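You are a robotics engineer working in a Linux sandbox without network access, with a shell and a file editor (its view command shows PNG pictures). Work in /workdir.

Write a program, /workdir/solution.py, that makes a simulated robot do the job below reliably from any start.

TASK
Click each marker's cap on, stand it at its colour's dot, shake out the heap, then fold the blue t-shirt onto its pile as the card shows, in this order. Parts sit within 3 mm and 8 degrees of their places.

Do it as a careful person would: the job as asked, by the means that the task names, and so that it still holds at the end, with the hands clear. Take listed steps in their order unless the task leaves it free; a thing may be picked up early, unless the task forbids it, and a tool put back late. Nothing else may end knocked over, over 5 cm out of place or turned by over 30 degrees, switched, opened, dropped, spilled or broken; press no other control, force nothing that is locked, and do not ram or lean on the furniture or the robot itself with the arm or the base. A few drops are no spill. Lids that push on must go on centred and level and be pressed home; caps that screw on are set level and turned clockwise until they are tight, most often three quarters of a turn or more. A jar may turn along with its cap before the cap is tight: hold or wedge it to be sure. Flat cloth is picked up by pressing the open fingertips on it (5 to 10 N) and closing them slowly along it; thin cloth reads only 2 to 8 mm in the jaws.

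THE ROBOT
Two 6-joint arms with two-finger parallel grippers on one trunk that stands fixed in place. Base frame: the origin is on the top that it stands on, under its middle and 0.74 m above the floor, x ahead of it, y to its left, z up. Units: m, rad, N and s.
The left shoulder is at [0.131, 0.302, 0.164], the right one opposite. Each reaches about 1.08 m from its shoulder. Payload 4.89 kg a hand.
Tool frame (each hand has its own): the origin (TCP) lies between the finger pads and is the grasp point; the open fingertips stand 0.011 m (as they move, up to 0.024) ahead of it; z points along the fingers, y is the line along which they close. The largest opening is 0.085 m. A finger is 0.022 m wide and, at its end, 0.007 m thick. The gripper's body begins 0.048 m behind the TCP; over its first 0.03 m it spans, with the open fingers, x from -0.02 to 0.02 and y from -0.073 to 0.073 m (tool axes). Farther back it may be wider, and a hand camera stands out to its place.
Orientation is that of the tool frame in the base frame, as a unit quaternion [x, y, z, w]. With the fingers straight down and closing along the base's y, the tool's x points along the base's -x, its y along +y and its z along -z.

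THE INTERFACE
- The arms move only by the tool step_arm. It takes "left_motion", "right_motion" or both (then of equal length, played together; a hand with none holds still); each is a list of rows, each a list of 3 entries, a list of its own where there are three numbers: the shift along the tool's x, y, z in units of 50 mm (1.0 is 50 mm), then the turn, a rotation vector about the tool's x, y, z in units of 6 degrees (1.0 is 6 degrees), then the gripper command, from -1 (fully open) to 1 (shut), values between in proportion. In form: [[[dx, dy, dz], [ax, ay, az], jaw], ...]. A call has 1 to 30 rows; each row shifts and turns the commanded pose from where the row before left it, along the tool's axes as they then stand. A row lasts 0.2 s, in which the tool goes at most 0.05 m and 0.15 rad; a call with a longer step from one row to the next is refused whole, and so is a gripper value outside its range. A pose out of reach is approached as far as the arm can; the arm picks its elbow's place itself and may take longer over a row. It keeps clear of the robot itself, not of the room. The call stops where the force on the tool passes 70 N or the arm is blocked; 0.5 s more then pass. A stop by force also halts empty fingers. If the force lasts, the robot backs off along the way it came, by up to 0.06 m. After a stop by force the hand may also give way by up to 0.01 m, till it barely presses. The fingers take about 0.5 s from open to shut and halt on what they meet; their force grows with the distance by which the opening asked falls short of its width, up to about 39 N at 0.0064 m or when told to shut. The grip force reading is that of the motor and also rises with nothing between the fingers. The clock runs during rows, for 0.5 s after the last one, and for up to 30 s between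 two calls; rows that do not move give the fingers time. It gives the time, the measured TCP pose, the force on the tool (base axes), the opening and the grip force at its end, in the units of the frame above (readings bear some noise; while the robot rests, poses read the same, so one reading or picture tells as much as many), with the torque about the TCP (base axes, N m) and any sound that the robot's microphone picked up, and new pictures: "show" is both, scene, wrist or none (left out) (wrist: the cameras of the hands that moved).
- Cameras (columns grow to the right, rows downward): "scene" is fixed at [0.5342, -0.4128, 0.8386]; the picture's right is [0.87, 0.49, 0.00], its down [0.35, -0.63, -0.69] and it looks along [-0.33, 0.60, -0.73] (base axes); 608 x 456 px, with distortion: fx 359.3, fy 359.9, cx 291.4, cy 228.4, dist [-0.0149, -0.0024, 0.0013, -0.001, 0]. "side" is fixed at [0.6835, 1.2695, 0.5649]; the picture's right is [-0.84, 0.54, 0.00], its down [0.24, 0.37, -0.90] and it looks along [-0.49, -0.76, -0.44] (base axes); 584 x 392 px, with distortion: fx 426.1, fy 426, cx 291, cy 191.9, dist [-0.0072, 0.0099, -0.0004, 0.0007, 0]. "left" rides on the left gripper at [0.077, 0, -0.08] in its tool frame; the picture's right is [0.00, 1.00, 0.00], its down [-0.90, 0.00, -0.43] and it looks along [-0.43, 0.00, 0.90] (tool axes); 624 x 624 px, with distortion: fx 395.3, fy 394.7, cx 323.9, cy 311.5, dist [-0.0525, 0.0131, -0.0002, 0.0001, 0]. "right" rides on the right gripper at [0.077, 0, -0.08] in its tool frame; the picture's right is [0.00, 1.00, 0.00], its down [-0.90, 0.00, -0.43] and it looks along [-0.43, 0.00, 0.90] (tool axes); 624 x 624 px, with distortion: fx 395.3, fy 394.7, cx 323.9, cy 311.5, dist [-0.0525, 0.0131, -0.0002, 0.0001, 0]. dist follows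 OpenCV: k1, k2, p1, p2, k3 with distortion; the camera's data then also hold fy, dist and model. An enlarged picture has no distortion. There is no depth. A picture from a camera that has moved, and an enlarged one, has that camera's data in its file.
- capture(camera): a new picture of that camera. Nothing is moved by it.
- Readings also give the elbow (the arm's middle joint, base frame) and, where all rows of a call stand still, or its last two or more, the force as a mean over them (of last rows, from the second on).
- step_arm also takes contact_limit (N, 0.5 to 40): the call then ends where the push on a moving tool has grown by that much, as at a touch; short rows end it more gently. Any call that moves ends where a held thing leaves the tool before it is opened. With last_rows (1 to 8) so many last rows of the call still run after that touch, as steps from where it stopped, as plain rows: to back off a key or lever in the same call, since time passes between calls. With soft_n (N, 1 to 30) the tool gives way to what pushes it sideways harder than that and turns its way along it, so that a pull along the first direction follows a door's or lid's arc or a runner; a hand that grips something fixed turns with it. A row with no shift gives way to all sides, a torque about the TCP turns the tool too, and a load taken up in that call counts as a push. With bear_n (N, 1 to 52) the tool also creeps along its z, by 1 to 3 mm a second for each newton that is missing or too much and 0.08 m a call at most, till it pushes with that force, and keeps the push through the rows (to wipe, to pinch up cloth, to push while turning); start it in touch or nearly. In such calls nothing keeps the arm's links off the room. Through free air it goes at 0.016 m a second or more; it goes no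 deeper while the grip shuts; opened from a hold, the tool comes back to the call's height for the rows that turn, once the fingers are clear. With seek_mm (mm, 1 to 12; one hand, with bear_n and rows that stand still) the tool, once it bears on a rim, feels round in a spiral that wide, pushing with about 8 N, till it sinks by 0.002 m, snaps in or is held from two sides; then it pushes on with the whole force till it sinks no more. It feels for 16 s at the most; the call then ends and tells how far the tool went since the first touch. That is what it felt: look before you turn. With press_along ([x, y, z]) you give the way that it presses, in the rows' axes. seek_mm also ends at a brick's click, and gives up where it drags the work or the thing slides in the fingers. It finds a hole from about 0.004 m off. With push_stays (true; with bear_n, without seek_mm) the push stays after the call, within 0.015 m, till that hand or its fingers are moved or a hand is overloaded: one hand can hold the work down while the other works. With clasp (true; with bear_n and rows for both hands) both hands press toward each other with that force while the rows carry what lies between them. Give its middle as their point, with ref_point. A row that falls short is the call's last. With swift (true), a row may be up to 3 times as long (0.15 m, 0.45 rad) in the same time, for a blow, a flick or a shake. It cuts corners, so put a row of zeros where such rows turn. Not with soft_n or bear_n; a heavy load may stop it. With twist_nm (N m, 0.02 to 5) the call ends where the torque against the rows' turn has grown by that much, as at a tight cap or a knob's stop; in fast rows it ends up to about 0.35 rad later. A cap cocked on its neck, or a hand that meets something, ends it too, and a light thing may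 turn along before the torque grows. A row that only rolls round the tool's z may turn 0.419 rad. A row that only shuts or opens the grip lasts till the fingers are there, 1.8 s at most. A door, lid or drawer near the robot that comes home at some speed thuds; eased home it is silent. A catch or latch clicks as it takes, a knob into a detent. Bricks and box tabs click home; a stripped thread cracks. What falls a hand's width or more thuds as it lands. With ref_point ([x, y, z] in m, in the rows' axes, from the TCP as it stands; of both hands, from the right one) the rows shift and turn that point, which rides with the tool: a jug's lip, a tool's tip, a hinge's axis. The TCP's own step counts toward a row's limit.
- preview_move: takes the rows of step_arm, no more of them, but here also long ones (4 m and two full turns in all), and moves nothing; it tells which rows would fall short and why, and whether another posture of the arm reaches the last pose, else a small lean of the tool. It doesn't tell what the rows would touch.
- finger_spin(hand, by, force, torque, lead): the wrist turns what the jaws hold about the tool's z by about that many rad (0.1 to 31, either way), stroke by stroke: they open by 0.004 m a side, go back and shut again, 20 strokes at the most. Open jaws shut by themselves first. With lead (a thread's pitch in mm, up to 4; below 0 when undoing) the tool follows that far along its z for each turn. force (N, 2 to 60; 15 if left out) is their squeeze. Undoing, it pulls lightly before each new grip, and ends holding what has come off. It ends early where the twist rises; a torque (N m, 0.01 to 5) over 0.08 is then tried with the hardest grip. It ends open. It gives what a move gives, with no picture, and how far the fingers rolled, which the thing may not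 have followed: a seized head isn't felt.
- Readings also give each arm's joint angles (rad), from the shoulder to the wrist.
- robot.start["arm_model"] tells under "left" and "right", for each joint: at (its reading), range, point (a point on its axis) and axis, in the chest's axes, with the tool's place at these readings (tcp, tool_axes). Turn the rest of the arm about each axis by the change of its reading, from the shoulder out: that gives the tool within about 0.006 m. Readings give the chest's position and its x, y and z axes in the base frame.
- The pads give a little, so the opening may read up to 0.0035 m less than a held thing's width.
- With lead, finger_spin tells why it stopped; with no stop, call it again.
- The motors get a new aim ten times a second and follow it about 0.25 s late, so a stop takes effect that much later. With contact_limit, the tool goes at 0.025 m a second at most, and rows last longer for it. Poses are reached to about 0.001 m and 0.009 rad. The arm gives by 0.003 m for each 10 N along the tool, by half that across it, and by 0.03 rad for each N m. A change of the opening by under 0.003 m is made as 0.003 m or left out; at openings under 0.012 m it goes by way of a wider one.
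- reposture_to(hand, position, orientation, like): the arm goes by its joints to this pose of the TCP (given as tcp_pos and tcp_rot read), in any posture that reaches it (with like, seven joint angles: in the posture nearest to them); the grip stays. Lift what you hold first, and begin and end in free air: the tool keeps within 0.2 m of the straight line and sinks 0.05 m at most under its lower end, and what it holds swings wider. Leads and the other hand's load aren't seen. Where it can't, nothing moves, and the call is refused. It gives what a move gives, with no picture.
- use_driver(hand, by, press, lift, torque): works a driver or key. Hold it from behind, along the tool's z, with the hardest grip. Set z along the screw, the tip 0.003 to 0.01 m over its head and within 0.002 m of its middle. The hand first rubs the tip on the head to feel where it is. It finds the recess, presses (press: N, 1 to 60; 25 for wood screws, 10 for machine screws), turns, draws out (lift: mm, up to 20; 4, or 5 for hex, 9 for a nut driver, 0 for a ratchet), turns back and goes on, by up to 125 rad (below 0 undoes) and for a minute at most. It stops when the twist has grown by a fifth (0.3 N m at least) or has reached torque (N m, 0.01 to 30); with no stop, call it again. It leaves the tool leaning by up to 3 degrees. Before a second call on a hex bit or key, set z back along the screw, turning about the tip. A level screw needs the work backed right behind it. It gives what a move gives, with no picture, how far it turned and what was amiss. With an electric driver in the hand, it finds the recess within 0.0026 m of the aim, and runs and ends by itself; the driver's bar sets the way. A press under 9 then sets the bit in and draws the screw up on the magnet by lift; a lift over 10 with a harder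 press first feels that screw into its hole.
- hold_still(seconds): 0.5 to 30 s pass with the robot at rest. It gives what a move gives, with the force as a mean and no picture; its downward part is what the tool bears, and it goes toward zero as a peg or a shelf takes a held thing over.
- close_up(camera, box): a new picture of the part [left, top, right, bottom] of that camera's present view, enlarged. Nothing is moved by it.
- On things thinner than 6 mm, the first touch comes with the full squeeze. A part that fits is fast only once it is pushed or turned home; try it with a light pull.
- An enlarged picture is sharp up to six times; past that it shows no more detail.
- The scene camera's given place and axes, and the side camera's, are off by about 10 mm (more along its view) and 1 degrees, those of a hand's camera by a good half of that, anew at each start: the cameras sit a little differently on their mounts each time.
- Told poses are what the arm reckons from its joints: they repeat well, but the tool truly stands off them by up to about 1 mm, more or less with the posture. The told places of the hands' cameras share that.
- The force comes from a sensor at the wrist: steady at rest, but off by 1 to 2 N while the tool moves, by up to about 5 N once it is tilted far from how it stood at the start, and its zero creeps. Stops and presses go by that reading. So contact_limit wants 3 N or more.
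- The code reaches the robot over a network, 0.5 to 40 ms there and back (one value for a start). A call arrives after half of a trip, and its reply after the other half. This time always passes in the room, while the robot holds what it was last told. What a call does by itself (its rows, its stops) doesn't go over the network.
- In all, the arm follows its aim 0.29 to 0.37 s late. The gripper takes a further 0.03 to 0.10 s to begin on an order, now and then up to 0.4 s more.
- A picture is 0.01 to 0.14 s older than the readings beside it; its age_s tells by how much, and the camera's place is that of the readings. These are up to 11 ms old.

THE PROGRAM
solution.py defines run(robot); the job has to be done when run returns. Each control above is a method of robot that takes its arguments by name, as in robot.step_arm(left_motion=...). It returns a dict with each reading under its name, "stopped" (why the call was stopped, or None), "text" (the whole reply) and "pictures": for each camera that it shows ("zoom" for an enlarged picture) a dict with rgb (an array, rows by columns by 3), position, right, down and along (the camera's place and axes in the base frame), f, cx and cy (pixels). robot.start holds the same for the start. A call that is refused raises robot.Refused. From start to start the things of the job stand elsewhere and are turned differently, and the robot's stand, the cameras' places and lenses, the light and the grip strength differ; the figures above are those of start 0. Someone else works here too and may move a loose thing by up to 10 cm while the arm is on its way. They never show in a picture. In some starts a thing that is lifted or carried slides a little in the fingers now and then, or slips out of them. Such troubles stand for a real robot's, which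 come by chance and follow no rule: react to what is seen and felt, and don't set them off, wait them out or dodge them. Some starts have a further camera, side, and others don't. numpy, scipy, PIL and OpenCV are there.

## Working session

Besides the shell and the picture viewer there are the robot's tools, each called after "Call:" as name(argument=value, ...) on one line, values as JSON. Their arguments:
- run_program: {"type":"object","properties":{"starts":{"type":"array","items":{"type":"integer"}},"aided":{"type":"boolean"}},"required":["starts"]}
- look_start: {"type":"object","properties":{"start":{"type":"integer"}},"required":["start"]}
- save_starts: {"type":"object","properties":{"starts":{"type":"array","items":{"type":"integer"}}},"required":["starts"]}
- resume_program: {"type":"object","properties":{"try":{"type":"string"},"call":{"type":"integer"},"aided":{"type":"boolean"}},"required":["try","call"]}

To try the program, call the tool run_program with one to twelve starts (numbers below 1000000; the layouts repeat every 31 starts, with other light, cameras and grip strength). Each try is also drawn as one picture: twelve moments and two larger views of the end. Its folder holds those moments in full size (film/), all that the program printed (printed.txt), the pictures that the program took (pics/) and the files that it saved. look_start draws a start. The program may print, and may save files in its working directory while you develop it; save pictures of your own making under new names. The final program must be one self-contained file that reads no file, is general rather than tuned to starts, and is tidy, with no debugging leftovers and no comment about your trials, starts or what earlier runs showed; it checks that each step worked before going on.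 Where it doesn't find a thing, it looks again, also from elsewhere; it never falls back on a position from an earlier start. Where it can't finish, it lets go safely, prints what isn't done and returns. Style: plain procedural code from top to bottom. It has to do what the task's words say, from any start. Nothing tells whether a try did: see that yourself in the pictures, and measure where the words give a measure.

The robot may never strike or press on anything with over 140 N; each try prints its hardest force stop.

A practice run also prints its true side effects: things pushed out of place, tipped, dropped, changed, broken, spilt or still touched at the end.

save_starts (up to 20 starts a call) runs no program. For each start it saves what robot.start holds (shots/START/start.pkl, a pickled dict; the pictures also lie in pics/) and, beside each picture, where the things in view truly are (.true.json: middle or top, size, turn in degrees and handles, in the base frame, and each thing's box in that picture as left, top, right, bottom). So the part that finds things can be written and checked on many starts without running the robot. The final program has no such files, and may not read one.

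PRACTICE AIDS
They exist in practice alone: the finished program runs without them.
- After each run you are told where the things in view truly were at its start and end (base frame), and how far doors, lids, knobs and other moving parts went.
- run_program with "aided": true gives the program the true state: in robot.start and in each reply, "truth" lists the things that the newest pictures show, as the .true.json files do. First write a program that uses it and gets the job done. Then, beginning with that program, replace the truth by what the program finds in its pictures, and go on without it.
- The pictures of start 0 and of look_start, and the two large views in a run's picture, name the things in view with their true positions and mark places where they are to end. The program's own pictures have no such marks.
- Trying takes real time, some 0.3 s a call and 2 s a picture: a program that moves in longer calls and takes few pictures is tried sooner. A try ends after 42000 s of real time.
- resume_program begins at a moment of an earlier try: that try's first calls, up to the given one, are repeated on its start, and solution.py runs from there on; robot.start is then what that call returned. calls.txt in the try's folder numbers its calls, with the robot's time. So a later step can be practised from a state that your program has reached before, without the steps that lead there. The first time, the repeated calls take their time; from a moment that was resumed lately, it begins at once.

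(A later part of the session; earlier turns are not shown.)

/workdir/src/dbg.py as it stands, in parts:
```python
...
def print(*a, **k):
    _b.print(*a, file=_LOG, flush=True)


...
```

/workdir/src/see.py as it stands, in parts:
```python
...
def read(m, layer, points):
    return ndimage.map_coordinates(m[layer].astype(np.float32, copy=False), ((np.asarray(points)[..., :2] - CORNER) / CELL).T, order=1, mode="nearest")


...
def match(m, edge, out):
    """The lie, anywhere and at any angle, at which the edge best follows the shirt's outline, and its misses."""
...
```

```bash
cd /workdir && cat all.py && cat rep.py && cat src/dbg.py src/cam.py
```

```text
"""all.py run...: per run one row: top views of the kept stages, the pile view and the oblique view"""
from tsee import *
import os
n=310; rows=[]; only=os.environ.get('ONLY','')
for r in sys.argv[1:]:
  for dr in sorted(glob.glob(f'runs/{r}*')):
    ims=[]
    for f in sorted(glob.glob(dr+'/v*.pkl')):
        tag=os.path.basename(f)[4:-4]
        if (only and not any(o in tag for o in only.split(','))) or (not only and tag in ('dragged','hang','heap','tail')): continue
        d=pickle.load(open(f,'rb')); setup(d); t=d['truth'] or {}; pile='pile' in tag; size=''
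        if pile: c,half,z=np.array([0.35,0.081])+d['shift'][:2],0.17,0.07
        else:
            m=cloth_map(d['views'][::-1],0.005)
            if m is None: continue
            c=(m['points'].min(0)+m['points'].max(0))/2; half=max(np.ptp(m['points'],axis=0).max()/2+0.02,0.16); z=0.005
            rr=cv2.minAreaRect((m['points']*1000).astype(np.float32)); size=f" {min(rr[1]):.0f}x{max(rr[1]):.0f}"
        g=np.dstack([*np.meshgrid(c[0]+np.linspace(-half,half,n),c[1]+np.linspace(-half,half,n),indexing='ij'),np.full((n,n),z)])
        im=np.zeros((n,n,3),np.uint8)
        for v in d['views'][::-1 if pile else 1]:
            ok=warp(v,g,255-255*v['hidden']*(not pile))==255; im[ok]=warp(v,g)[ok]
        im=np.ascontiguousarray(im[:,:,::-1]); px=lambda p: tuple(int(x) for x in (((np.array(p[:2])-c)/half/2+0.5)*n)[::-1])
        if pile: cv2.rectangle(im,px(c-[0.122,0.1075]),px(c+[0.122,0.1075]),(0,255,255),1)
        for p in t.get('own_corners',[])[:2]+[t.get('neck',c)]: cv2.circle(im,px(p),2,(0,0,255),-1)
        for k,s in enumerate([f[5:-4].replace('start',''),f"top {t.get('top_z')} open {t.get('lies_open')}{size}"]): cv2.putText(im,s,(3,12+13*k),0,0.4,(0,255,255),1)
        ims.append(im)
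    if os.path.exists(dr+'/oblique.png') and (not only or 'pile' in only): ims.append(cv2.resize(cv2.imread(dr+'/oblique.png')[60:420,140:500],(n,n),interpolation=cv2.INTER_AREA))
    rows.append(ims)
W=int(os.environ.get('W',0)) or min(max(len(r) for r in rows),6)
blank=np.zeros((n,n,3),np.uint8)
flat_=sum(rows,[]) if os.environ.get('W') else sum([r+[blank]*(-len(r)%W) for r in rows],[])
flat_+=[blank]*(-len(flat_)%W)
cv2.imwrite('tmp/a.png',np.vstack([np.hstack(flat_[i:i+W]) for i in range(0,len(flat_),W)]))
"""replay a step on saved maps with the fake robot: rep.py step glob"""
import sys, os, glob, pickle, numpy as np, time
from fake import Fake
from scipy.spatial.transform import Rotation as Rot
np.set_printoptions(precision=3,suppress=True,linewidth=200)
step=sys.argv[1]
for fn in [f for a in sys.argv[2:] for f in sorted(glob.glob('runs/'+a))]:
    n=int(fn.split('start')[1].split('/')[0]); G={}
    exec(open('solution.py').read(),G)
    f=Fake(n%31,G); f.thick=0.007; G['begin'](f); S=G['S']; G['V']={'least':0}
    d=pickle.load(open(fn,'rb'))
    for h,(p,R) in d['poses'].items(): f.r[h+'_tcp_pos']=p.tolist(); f.r[h+'_tcp_rot']=Rot.from_matrix(R).as_quat().tolist()
    S['last']=f.r
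    G['film']=G['keep']=lambda *a: None
    G['say']=lambda t='': print('  ',t)
    G['print']=lambda *a: None
    m=G['old_map'](fn[5:]); print(fn); t=time.time()
    class Done(Exception): pass
    def stop(*a): raise Done
    G['inspect']=stop
    _plan=G['plan']
    def plan(*a,_plan=_plan,**k):
        legs=_plan(*a,**k)
        if os.environ.get('LEANS') and len(a)<4:
            for h in legs[0][0]: print('     ',h[0],' '.join(f"{np.degrees(np.arctan2(-R[0,1],R[1,1]))+180:.0f}/{np.degrees(np.arcsin(R[2,0])):.0f}" for R in [l[-1][h][1] for l in legs]))
        return legs
    G['plan']=plan
    try:
        if step in('spread','flip'): s=1 if step=='flip' else -1; G['spread'](m,G['match'](m,*G['side_piece'](s))[0],s)
        if step in('in','out'): G['fold_side'](m,G['match'](m,*G['outline']([1,-1]))[0],1 if step=='out' else -1)
        if step=='hem':
            S['pile']=np.array([0.352,0.081,181*np.pi/180])+S['shift']; W=G['HALF_WIDTH']
            lie=G['refine'](m,G['best_lie'](),np.clip(G['outline']([1,-1])[0],[-1,-W],[1,W]))[0]
            G['look_at_collar']=lambda lie: G['on_shirt'](lie,0.474,float(os.environ.get('NX',0))); G['inspect_pile']=lambda z: G['approach']({"left": G['ASIDE'], "right": (*G['rest'](),0.085)})
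            G['truth']=lambda *a: None
            G['turn_onto_pile'](G['fold_hem'](m,lie))
    except Done: pass
    except G['Stuck'] as e: print('   STUCK',e)
    print(f'   cpu {time.time()-t:.1f}')

import time as _time, os as _os, re as _re, builtins as _b
_T0 = _time.time()
_m = _re.search(r"start(\d+)", _os.getcwd())
START = int(_m.group(1)) if _m else int(_os.environ.get("START", 0))
np.set_printoptions(precision=3, suppress=True, linewidth=200)
_LOG = open("log.txt", "w") if _m else None


def print(*a, **k):
    _b.print(*a, file=_LOG, flush=True)


def say(tag=""):
    r = S["last"]
    print(f"[{tag}] t={r['time']} wall={_time.time() - _T0:.0f}", *[f"| {h[0]} {np.round(r[h + '_tcp_pos'], 3).tolist()} F{r[h + '_contact_force']} w{r[h + '_gripper_width']:.4f}" for h in HANDS])


def shot(*cams):
    out = None
    for c in cams:
        r = S["robot"].capture(camera=c)
        for t in r.get("truth") or []:
            if t["name"] == "blue t-shirt":
                out = t
    if out:
        print("   truth", out["own_corners"], out["neck"], out["lies_open"], out["top_z"])
    return out


_call = call


def call(name, **kw):
    r = _call(name, **kw)
    extra = [l for l in r["text"].splitlines() if not _re.match(r"(time|left_|right_|chest|stopped in row|left joints|right joints|head pan|stops so far)", l)]
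    if extra and _LOG:
        print("   ##", name, " | ".join(extra)[:300], [np.round(np.r_[r[h + "_tcp_pos"], r[h + "_tcp_rot"]], 3).tolist() for h in HANDS] if "meet" in r["text"] else "")
    return r


import pickle as _pickle
_count = [0]
_snap = snap
TRUTH = [None]


def snap(hand, tag=""):
    r = S["robot"].capture(camera=hand)
    v = view(r["pictures"][hand], hand)
    t = [t for t in r.get("truth") or [] if t["name"] == "blue t-shirt"]
    TRUTH[0] = t[0] if t else None
    if tag:
        _count[0] += 1
        if t:
            print("   truth", tag, t[0].get("own_corners"), t[0].get("neck"), t[0].get("lies_open"), t[0].get("top_z"))
        if _LOG:
            _pickle.dump(dict(v=v, truth=TRUTH[0], shift=S["shift"], poses={h: pose(h) for h in HANDS}, all=r.get("truth")), open(f"v{_count[0]:02d}_{tag}.pkl", "wb"))
    return v


def fake_markers():
    for colour in COLOURS:
        S["rods"][colour, "standing"] = dict(kind="standing", colour=colour, length=0.142, centre=at(S["dots"][colour] - 0.0283 * X, 0.088), axis=Z)


def quick_setup():
    if _LOG:
        set_up_cameras()
    else:
        T = {t["name"]: t for t in S["robot"].start["truth"]}
        S["shift"] = at(np.array(T["class board"]["centre"][:2]) - [0.285, -0.002], 0)
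        S["table"] = np.array([[-0.33, -0.63], [0.52, 0.80]]) + S["shift"][:2]
        S["dots"] = {c: vec(0.1475, 0.048 + 0.04 * k, 0.049) + S["shift"] for k, c in enumerate(COLOURS)}
        park("left"); park("right")
    fake_markers()


def keep(tag, views):
    _count[0] += 1
    t = TRUTH[0]
    say(tag)
    if t:
        print("   truth", tag, {k: v for k, v in t.items() if k not in ("name", "box", "centre")})
    if _LOG:
        _pickle.dump(dict(views=views, v=views[0], truth=t, shift=S["shift"], mount=S["mount"], poses={h: pose(h) for h in HANDS}), open(f"v{_count[0]:02d}_{tag}.pkl", "wb"))


def resume_setup(path):
    d = _pickle.load(open("/workdir/runs/" + path, "rb"))
    S["shift"] = d["shift"]
    S["table"] = np.array([[-0.33, -0.63], [0.52, 0.80]]) + S["shift"][:2]
    for v in d["views"]:
        place, axes = v["told"]
        S["mount"][v["hand"]] = np.r_[axes.T @ (v["place"] - place), cv2.Rodrigues(axes.T @ v["axes"])[0].ravel()]
    S["mount"].update(d.get("mount", {}))
    S["dots"] = {c: vec(0.1475, 0.048 + 0.04 * k, 0.049) + S["shift"] for k, c in enumerate(COLOURS)}
    fake_markers()
    pretend_slid()
    for h in HANDS:
        S["jaw"][h] = 1.0 if opening(h) < 0.012 else jaw_of(opening(h))


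def pretend_slid():
    S["block moved"] = -Y * max(0, S["shift"][1] - 0.01 - S["shift"][0] / 3)
    for rod in S["rods"].values():
        rod["centre"] = rod["centre"] + S["block moved"]


_FILM = []


def film(tag, cams=HANDS, box=(130, 190, 520, 580)):
    if not _LOG or not cams:
        return
    for c in sorted(cams, key=str):
        if c in HANDS:
            im = S["robot"].capture(camera=c)["pictures"][c]["rgb"][box[1]:box[3], box[0]:box[2]]
        else:
            im = S["robot"].close_up(camera=c[0], box=list(c[1]))["pictures"]["zoom"]["rgb"]
        im = cv2.resize(np.ascontiguousarray(im[:, :, ::-1]), (260, 260), interpolation=cv2.INTER_AREA)
        cv2.putText(im, f"{tag} {c[0]}"[:30], (3, 14), 0, 0.45, (0, 255, 255), 1)
        _FILM.append(im)
    n = 6
    rows = _FILM + [np.zeros_like(_FILM[0])] * (-len(_FILM) % n)
    cv2.imwrite("sheet.png", np.vstack([np.hstack(rows[i:i + n]) for i in range(0, len(rows), n)]))


RUN = int(_re.search(r"runs/(\d+)", _os.getcwd()).group(1)) if _m else int(_os.environ.get("RUN", 0))


def old_map(path, z=0.003):
    resume_setup(path)
    return cloth_map(_pickle.load(open("/workdir/runs/" + path, "rb"))["views"], z)


def guarded(f):
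    try:
        f()
    except Exception as e:
        import traceback
        print("CRASH", traceback.format_exc()[-700:])
        say("end")


def truth(tag, hand="left"):
    snap(hand)
    t = TRUTH[0]
    print("   truth", tag, *(f"{h[0]} {tip_of(h)} {lean_of(h).round()}" for h in HANDS), *([t["own_corners"][:2], t["neck"], t["top_z"]] if t else []))


def oblique():
    approach({"right": lookout("right", vec(0.35, 0.081, 0.06) + S["shift"], 0.36, (100, 120, 80), ASIDE, (65, 55))})
    v = snap("right")
    if _LOG:
        cv2.imwrite("oblique.png", v["rgb"][:, :, ::-1])


def more_views(tag):
    views = []
    for heading, tilt in [(180, 25), (150, 12), (105, 25)]:
        approach({"right": lookout("right", vec(0.35, 0.081, 0.06) + S["shift"], 0.33, (heading, heading + 15), ASIDE, (tilt, tilt + 10))})
        views.append(glance("right", False))
    keep(tag, views)


def view(picture, hand):
    """A hand camera's picture with its lens, its told place, and the tool's axes when it was taken."""
    u, _, vt = np.linalg.svd(np.column_stack([picture["right"], picture["down"], picture["along"]]))
    lens = np.array([[picture["f"], 0, picture["cx"]], [0, picture.get("fy", picture["f"]), picture["cy"]], [0, 0, 1.0]])
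    v = {"hand": hand, "rgb": picture["rgb"], "lens": lens, "dist": np.array(picture.get("dist", np.zeros(5)), float),
         "told": (np.array(picture["position"], float), u @ vt)}
    return mounted(v, S["mount"][hand])


def mounted(v, mount):
    place, axes = v["told"]
    return dict(v, place=place + axes @ mount[:3], axes=axes @ cv2.Rodrigues(mount[3:])[0])


def snap(hand):
    return view(S["robot"].capture(camera=hand)["pictures"][hand], hand)


def project(v, points):
    local = (np.reshape(points, (-1, 3)) - v["place"]) @ v["axes"]
    xy = local[:, :2] / np.maximum(local[:, 2:], 1e-3)
    r2 = np.minimum((xy ** 2).sum(1, keepdims=True), 2.0)
    k1, k2, p1, p2, _ = v["dist"]
    x, y = xy[:, :1], xy[:, 1:]
    xy = xy * (1 + k1 * r2 + k2 * r2 ** 2) + np.hstack([2 * p1 * x * y + p2 * (r2 + 2 * x * x), p1 * (r2 + 2 * y * y) + 2 * p2 * x * y]) * (r2 < 2)
    return xy * v["lens"][[0, 1], [0, 1]] + v["lens"][:2, 2]


def rays(v, pixels):
    n = cv2.undistortPoints(np.array(pixels, float).reshape(-1, 1, 2), v["lens"], v["dist"]).reshape(-1, 2)
    return np.column_stack([n, np.ones(len(n))]) @ v["axes"].T


def on_level(v, pixels, z):
    d = rays(v, pixels)
    return v["place"] + d * (z - v["place"][2]) / d[:, 2:]


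def warp(v, grid, layer=None):
    """The picture, or a layer of its size, laid onto a grid of points; black where the picture ends."""
    uv = project(v, grid).reshape(*grid.shape[:2], 2).astype(np.float32)
    return cv2.remap(v["rgb"] if layer is None else layer, uv[..., 0], uv[..., 1], cv2.INTER_LINEAR)


def from_above(v, corner, size, z, cell):
    xs, ys = (corner[k] + cell * np.arange(round(size[k] / cell)) for k in (0, 1))
    return warp(v, np.stack(np.meshgrid(xs, ys, [z], indexing="ij"), -1)[:, :, 0]), None


def sample(v, points):
    return warp(v, np.reshape(points, (1, -1, 3)))[0].astype(float)


def aim(target, R, distance, across=0.0, up=0.0):
    """The tool pose from which its camera sees the target clear of the fingers."""
    return np.array(target, float) - R @ (CAMERA + distance * unit([up - 0.17, across, 1])), R


def chroma(rgb):
    logs = np.log(np.asarray(rgb, np.float32) + 6)
    return logs[..., 0] - logs[..., 1], logs[..., 2] - logs[..., 1]


def tinted(rgb, colour):
    a, b = chroma(rgb)
    tests = {"red": (a + 0.6 * b > 0.45) & (b < 0.15), "yellow": (a + b < np.interp(rgb[..., 1], [180, 235], [-0.48, -0.28])) & (a > -0.1),
             "green": (a + 0.5 * b < -0.55) & (a < -0.2) & (b < -0.15), "purple": (b > 0.28) & (a > 0.12),
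             "blue": (b > 0.08) & (b - a > 0.3) & (a < 0), "white": (np.abs(a - 0.03) < 0.13) & (np.abs(b + 0.04) < 0.2)}
    return tests[colour] & (np.max(rgb, axis=-1) > (70 if colour == "white" else 22))


def blobs(v, colour):
    """The pixels of each patch of that colour."""
    mask = ndimage.binary_opening(tinted(cv2.GaussianBlur(v["rgb"], (0, 0), 0.7), colour))
    labels, _ = ndimage.label(ndimage.binary_fill_holes(ndimage.binary_closing(mask)))
    found = [np.argwhere(labels[box] == k + 1)[:, ::-1] + [box[1].start, box[0].start] for k, box in enumerate(ndimage.find_objects(labels))]
    return [b for b in found if len(b) > 25]


def ring(centre, axis, radius, n=16):
    u = unit(np.cross(axis, Z if abs(axis[2]) < 0.9 else X))
    t = np.arange(n)[:, None] * 2 * math.pi / n
    return centre + radius * (np.cos(t) * u + np.sin(t) * np.cross(axis, u))


def find_dots(v):
    """The pixel of each colour's dot: a small round patch on a white strip."""
    dots = {}
    for colour in COLOURS:
        for blob in blobs(v, colour):
            points = on_level(v, blob, BLOCK_TOP)
            middle, spread = points.mean(0), np.sqrt(np.linalg.eigvalsh(np.cov(points[:, :2].T)))
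            whole = blob.min() > 1 and blob.max() < len(v["rgb"]) - 2
            if whole and 0.002 < spread[0] and spread[1] < min(0.0045, 1.25 * spread[0]):
                if tinted(sample(v, ring(middle, Z, 0.0095)), "white").mean() > 0.5:
                    dots[colour] = project(v, middle)[0]
    return dots


def fit_mounts(views):
    """Where the hand cameras truly sit and where the dots are, from several views of the dots."""
    seen = [(v, find_dots(v)) for v in views]
    first = [np.median([on_level(v, d[c], BLOCK_TOP)[0] for v, d in seen if c in d], axis=0) for c in COLOURS]

    def misses(x):
        mounts, dots = dict(zip(HANDS, x[:12].reshape(2, 6))), dict(zip(COLOURS, x[12:].reshape(4, 3)))
        out = [(project(mounted(v, mounts[v["hand"]]), dots[c])[0] - d[c]) / 0.7 for v, d in seen for c in d]
        return np.concatenate(out + [x[:12] / np.tile([0.005, 0.005, 0.012] + [0.01] * 3, 2), (x[14::3] - BLOCK_TOP) / 0.001])

    fit = least_squares(misses, np.r_[np.zeros(12), np.ravel(first)], x_scale=0.01, loss="soft_l1", f_scale=2.0)
    S["mount"] = dict(zip(HANDS, fit.x[:12].reshape(2, 6)))
    S["dots"] = dict(zip(COLOURS, fit.x[12:].reshape(4, 3)))
    return float(np.sqrt(np.mean(fit.fun ** 2)))
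```

```bash
cd /workdir && ONLY=diag W=6 python all.py 069 && cp tmp/a.png tmp/diag.png; ONLY=flat W=7 python all.py 069 && cp tmp/a.png tmp/flat.png;  ONLY=pile W=4 python all.py 069 && cp tmp/a.png tmp/pile.png
```

```text
(no output)
```

View /workdir/tmp/diag.png

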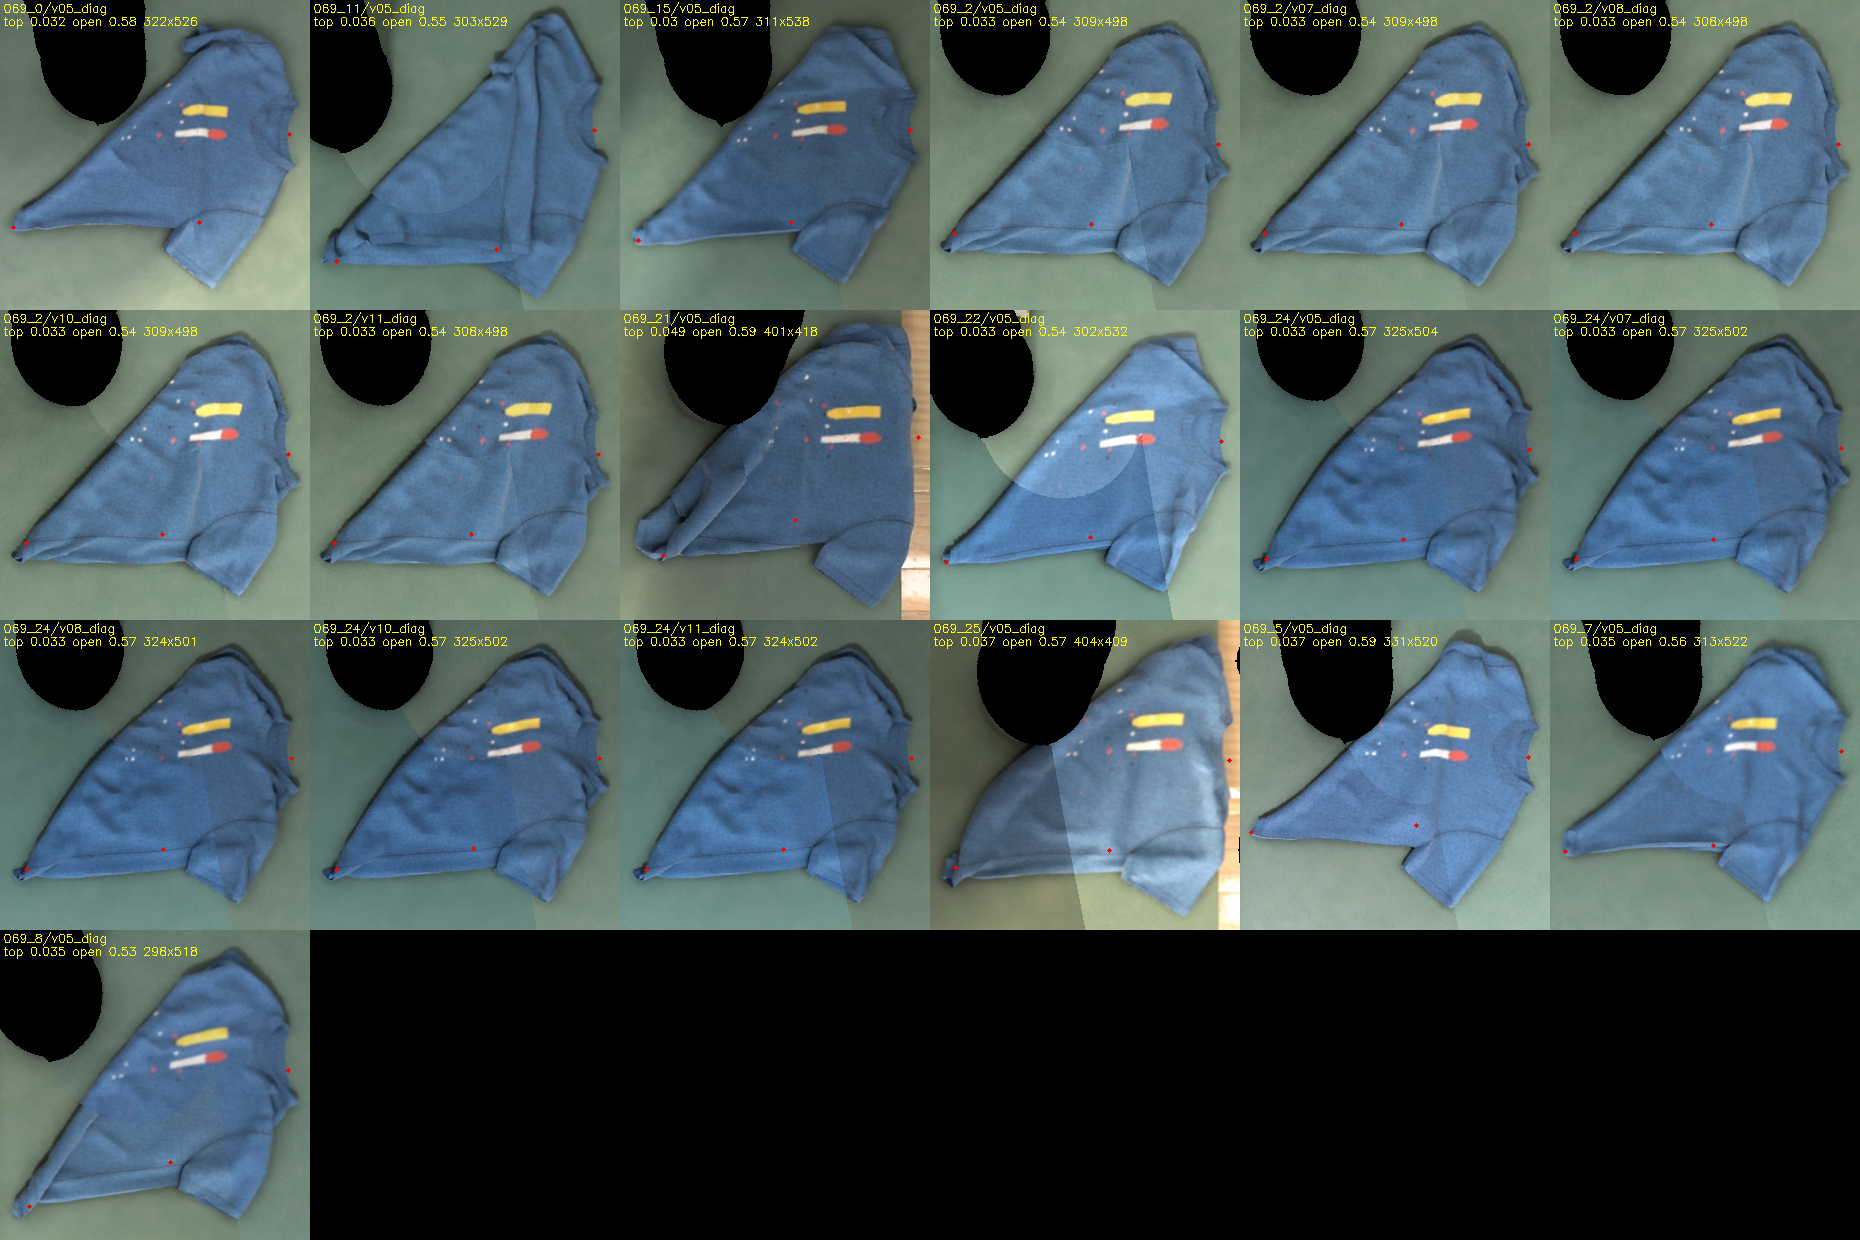

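View /workdir/tmp/flat.png

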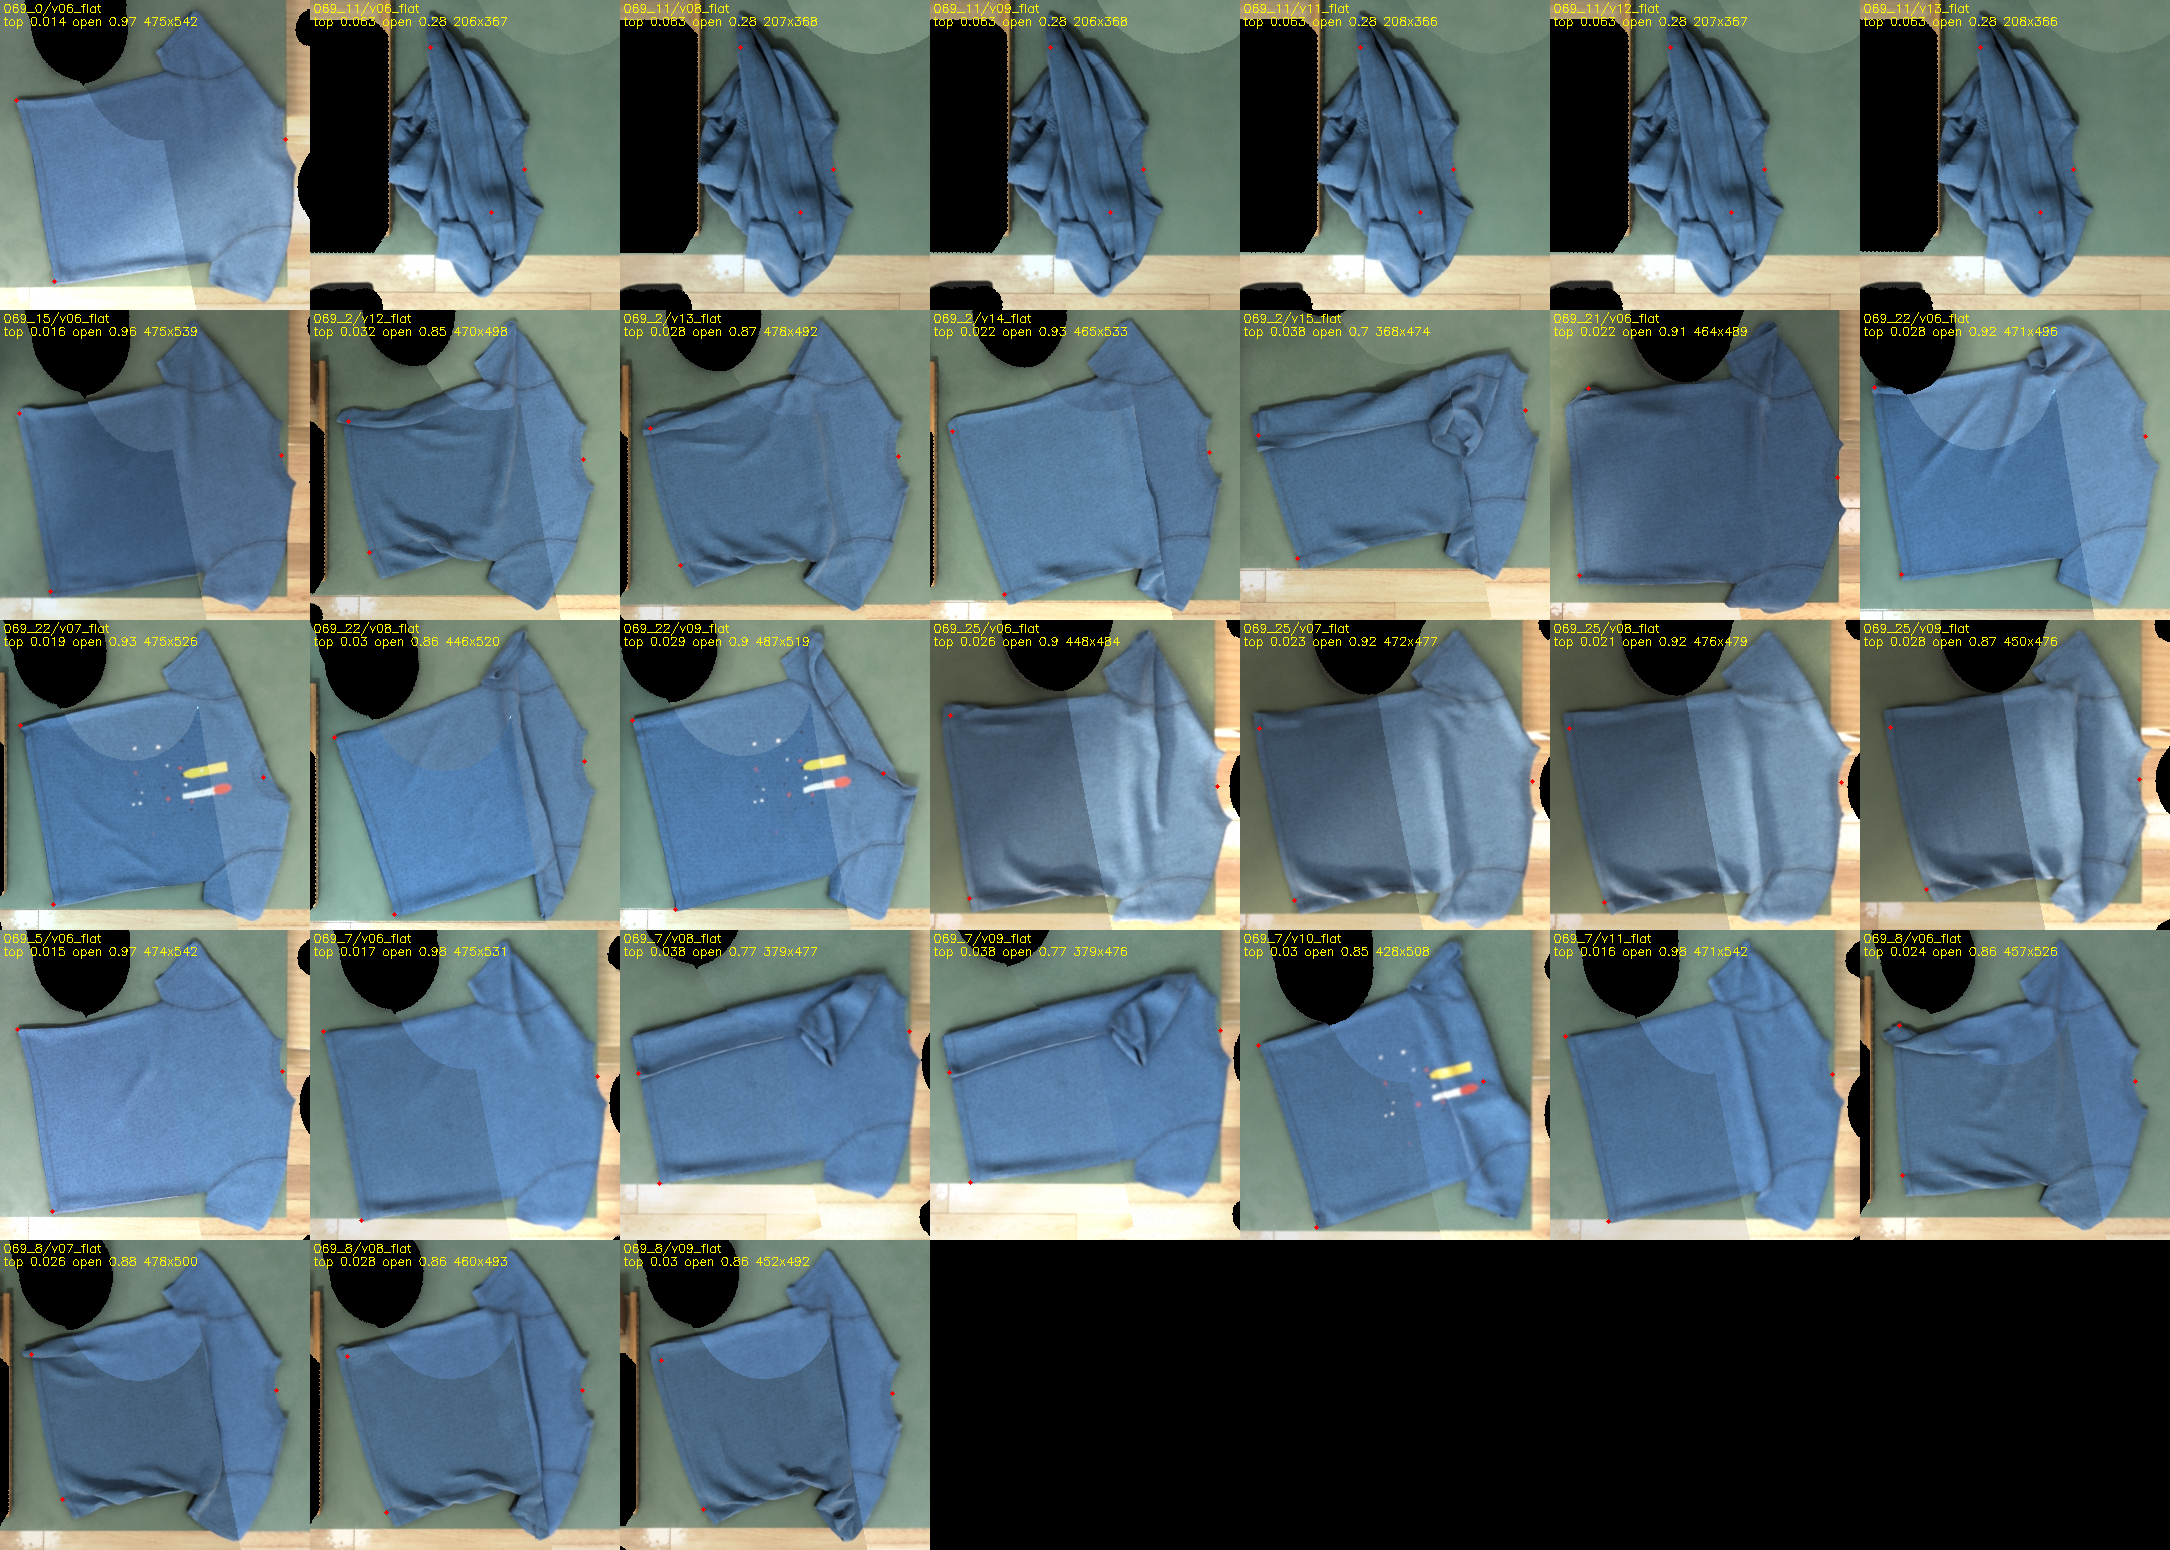

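View /workdir/tmp/pile.png

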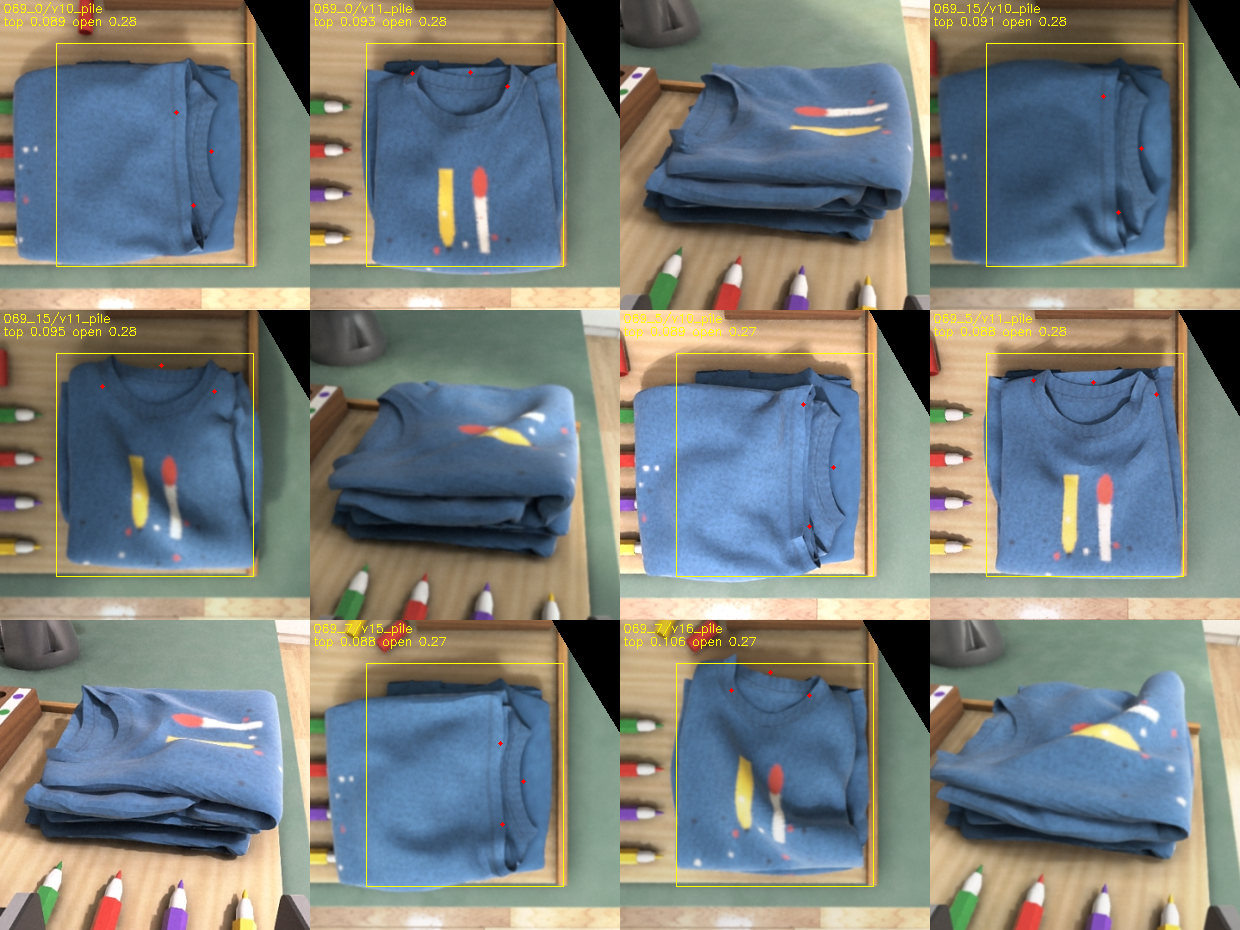

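```bash
cd /workdir && cat > t24.py <<'E'
import glob,re,sys
off={k:'0' for k in range(31)}
for k in [4,8,9,10,11,19,22,23,26,27]: off[k]='+'
for k in [2,3,12,24]: off[k]='d'
for k in [13,14,21,25]: off[k]='-'
off[29]='h'
rows=[]
for r in sys.argv[1:]:
  for d in sorted(glob.glob(f'runs/{r}*')):
    n=int(d.split('start')[1])
    try: L=open(d+'/log.txt').read().splitlines()
    except: continue
    out=[]
    for l in L:
        m=re.match(r'open .*\] ([\d.]+) print ([\d.]+) \| (-?1) (\d+) ([\d.]+)',l)
        if m: out.append(f"{m[1]}{'u' if float(m[2])>4 else 'd'}({m[5]})")
        m=re.match(r'\[pinch r\[\s*(-?\d+)\.\s+(-?\d+)\.\] cost',l)
        if m: out.append(f"tail{m[1]}/{m[2]}")
        m=re.match(r'length ([\d.]+) span ([\d.]+)',l)
        if m: out.append(f"L{float(m[1]):.3f} S{float(m[2]):.3f}")
    if out: rows.append((off[n%31],d[5:],' '.join(out)))
for r in sorted(rows): print(*r)
E
python t24.py 06 | cut -c1-170
```

```text
+ 066_start4 tail212/-15 L0.454 S0.474 0.58u(1.00) 0.96d(0.97)
+ 066_start9 tail69/15 L0.462 S0.503 0.52u(0.89) 0.95d(0.98)
+ 068_start10 tail13/15 L0.458 S0.475 0.59u(1.00) 0.84d(0.92)
+ 068_start4 tail28/1 L0.470 S0.472 0.42u(0.76) 0.94d(0.98)
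+ 068_start9 tail143/17 L0.454 S0.483 0.57u(1.00) 0.97d(0.97)
+ 069_start11 tail152/30 L0.538 S0.560 0.47d(0.52) 0.46d(0.57) 0.46d(0.57) 0.46d(0.57)
+ 069_start19 tail243/-15 L0.518 S0.533 0.25d(0.51) 0.25d(0.51)
+ 069_start22 tail17/15 L0.478 S0.512 0.52u(0.90) 0.80d(0.73) 0.84u(1.00) 0.61d(0.59)
+ 069_start8 tail0/1 L0.490 S0.541 0.51u(0.73) 0.64d(0.76) 0.66d(0.86) 0.48d(0.83)
- 066_start13 tail18/0 L0.442 S0.468 0.46u(0.92) 0.88d(0.98)
- 068_start13 tail20/0 L0.450 S0.494 0.48u(0.90) 0.83d(1.00)
- 068_start14 tail26/1 L0.450 S0.492 0.45u(0.97) 0.63d(0.79)
- 069_start21 tail20/15 L0.418 S0.493 0.42u(0.87) 0.77d(0.94)
- 069_start25 tail15/15 L0.462 S0.521 0.45u(0.71) 0.67d(0.92) 0.69d(0.87) 0.71d(0.89)
0 066_start1 tail11/0 L0.462 S0.500 0.54u(0.97) 0.77d(0.94)
0 066_start20 tail4/-0 L0.466 S0.491 0.54u(0.98) 0.82d(0.90)
0 066_start6 tail206/-0 L0.502 S0.525 0.50u(0.67) 0.56d(0.66)
0 068_start1 tail21/0 L0.454 S0.499 0.58u(1.00) 0.92d(0.94)
0 068_start17 tail19/0 L0.458 S0.477 0.56u(0.98) 0.79d(0.83) 0.86d(0.87)
0 068_start20 tail14/0 L0.462 S0.495 0.54u(0.97) 0.74d(0.93) 0.74d(0.93)
0 068_start6 tail18/0 L0.474 S0.518 0.56u(0.83) 0.75d(0.86)
0 069_start0 tail25/15 L0.450 S0.495 0.55u(0.94) 0.92d(1.00)
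0 069_start15 tail18/15 L0.450 S0.504 0.58u(1.00) 0.94d(0.94)
0 069_start5 tail21/16 L0.450 S0.500 0.57u(1.00) 0.95d(0.98)
0 069_start7 tail8/15 L0.446 S0.486 0.56u(0.97) 0.95d(0.92) 0.60d(0.71) 0.66u(0.87) 0.94d(1.00)
d 066_start3 tail350/0 L0.514 S0.553 0.55u(0.90) 0.79d(0.94) 0.93d(0.97)
d 068_start12 tail4/0 L0.458 S0.486 0.51u(0.81) 0.87d(0.95)
d 068_start3 tail31/0 L0.530 S0.530 0.52u(0.94) 0.78d(0.87) 0.96d(1.00)
d 069_start2 tail220/-15 L0.474 S0.517 0.46u(0.62) 0.44u(0.63) 0.45u(0.65) 0.56d(0.71) 0.56d(0.70) 0.80d(0.94)
d 069_start24 tail217/-15 L0.498 S0.519 0.46u(0.62) 0.46u(0.63) 0.46u(0.63)
h 068_start29 tail360/0 L0.522 S0.543 0.53u(0.90) 0.55d(0.86) 0.85d(0.90)
```

```bash
cd /workdir && ONLY=one,strip W=6 python all.py 069 066_start4 066_start9 066_start13 066_start3 && cat runs/069_start8/log.txt | grep -v truth | cut -c1-150 | head -40
```

```text
[bare] t=29.6 wall=27 | l [-0.1, 0.901, 0.301] F[0.0, 0.2, -0.5] w0.0851 | r [0.395, 0.102, 0.353] F[0.0, 0.4, 1.0] w0.0851
pile [0.002 0.    0.   ] 181.06091177463531 (226.07237243652344, 203.4095916748047)
[heap] t=32.2 wall=31 | l [0.072, 1.068, 0.25] F[-0.6, -0.2, 0.0] w0.0851 | r [0.42, 0.04, 0.28] F[0.8, 0.8, 0.7] w0.0851
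[pinch l[266.  -0.] cost 1] t=40.5 wall=177 | l [-0.104, 1.053, -0.01] F[2.1, 0.4, 8.9] w0.0028 | r [0.42, 0.04, 0.28] F[0.4, 0.6, 0.5] w0.0851
[hang] t=54.8 wall=433 | l [0.373, 0.467, 0.679] F[-0.1, -0.3, -1.2] w0.0023 | r [0.372, 0.061, 0.378] F[1.8, -2.7, 1.9] w0.0851
[tail] t=62.2 wall=549 | l [0.257, 0.776, 0.183] F[0.6, -0.3, -0.2] w0.0023 | r [0.368, 0.376, 0.246] F[0.7, 0.4, 0.2] w0.0851
[pinch r[0. 1.] cost 48] t=75.8 wall=761 | l [0.257, 0.776, 0.184] F[0.5, -0.1, 0.0] w0.0023 | r [0.406, 0.41, 0.027] F[0.8, 2.2, 10.8] w0.0023
length 0.4900000000000003 span 0.5408890619913612
[diag] t=113.5 wall=1189 | l [-0.101, 0.899, 0.3] F[0.3, -0.1, -0.4] w0.0851 | r [0.332, 0.364, 0.375] F[-0.1, 0.0, 0.4] w0.0851
open [0.219 0.308 1.823] [0.349 0.38  1.85 ] 0.51 print 18.0 | 1 105 0.73 | -1 305 0.54
[pinch r[105.  15.] l[250.  15.] cost 35] t=131.9 wall=1380 | l [0.379, 0.703, 0.028] F[0.1, -0.8, 11.5] w0.0016 | r [0.37, 0.386, 0.028] F[-0.9, -0.5
[flat] t=155.3 wall=1605 | l [-0.099, 0.899, 0.299] F[0.2, -0.1, 0.0] w0.0851 | r [0.33, 0.363, 0.375] F[0.3, 0.2, 0.3] w0.0851
open [0.318 0.331 1.671] [0.349 0.38  1.85 ] 0.64 print 0.0 | -1 100 0.76 | 1 95 0.97
[pinch r[99. 31.] l[335.  30.] cost 63] t=171.4 wall=1669 | l [0.032, 0.641, 0.028] F[2.3, 0.7, 14.1] w0.0016 | r [0.174, 0.349, 0.028] F[1.2, -2.6, 8
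[flat] t=193.7 wall=1868 | l [-0.102, 0.899, 0.3] F[0.4, -0.1, 0.4] w0.0851 | r [0.33, 0.363, 0.375] F[0.1, 0.0, 0.8] w0.0851
open [0.321 0.347 1.7  ] [0.349 0.38  1.85 ] 0.66 print 0.0 | -1 101 0.86 | 1 96 0.87
[pinch r[101.  31.] l[337.  30.] cost 54] t=216.0 wall=2014 | l [0.013, 0.655, 0.028] F[1.9, 0.2, 11.4] w0.0016 | r [0.183, 0.348, 0.028] F[0.1, -1.0,
[flat] t=238.3 wall=2162 | l [-0.098, 0.902, 0.299] F[0.5, -0.5, 0.3] w0.0851 | r [0.33, 0.363, 0.376] F[-0.4, -0.2, 0.6] w0.0851
open [0.337 0.353 1.738] [0.349 0.38  1.85 ] 0.48 print 0.0 | -1 103 0.83 | 1 105 0.75
[pinch r[103.  30.] l[339.  30.] cost 56] t=256.4 wall=2212 | l [0.016, 0.654, 0.028] F[1.6, 1.8, 14.5] w0.0016 | r [0.186, 0.356, 0.027] F[0.6, -1.9,
STUCK the shirt doesn't lie flat ['job', 'fold_shirt', 'lay_open']
[stuck] t=270.0 wall=2346 | l [-0.023, 0.653, 0.103] F[1.5, -0.5, 0.3] w0.0276 | r [0.164, 0.332, 0.101] F[0.0, -0.5, 1.7] w0.0276
[flat] t=280.9 wall=2355 | l [-0.1, 0.9, 0.299] F[0.4, -0.5, 0.3] w0.0851 | r [0.33, 0.363, 0.375] F[-0.1, 0.1, 0.7] w0.0851
```

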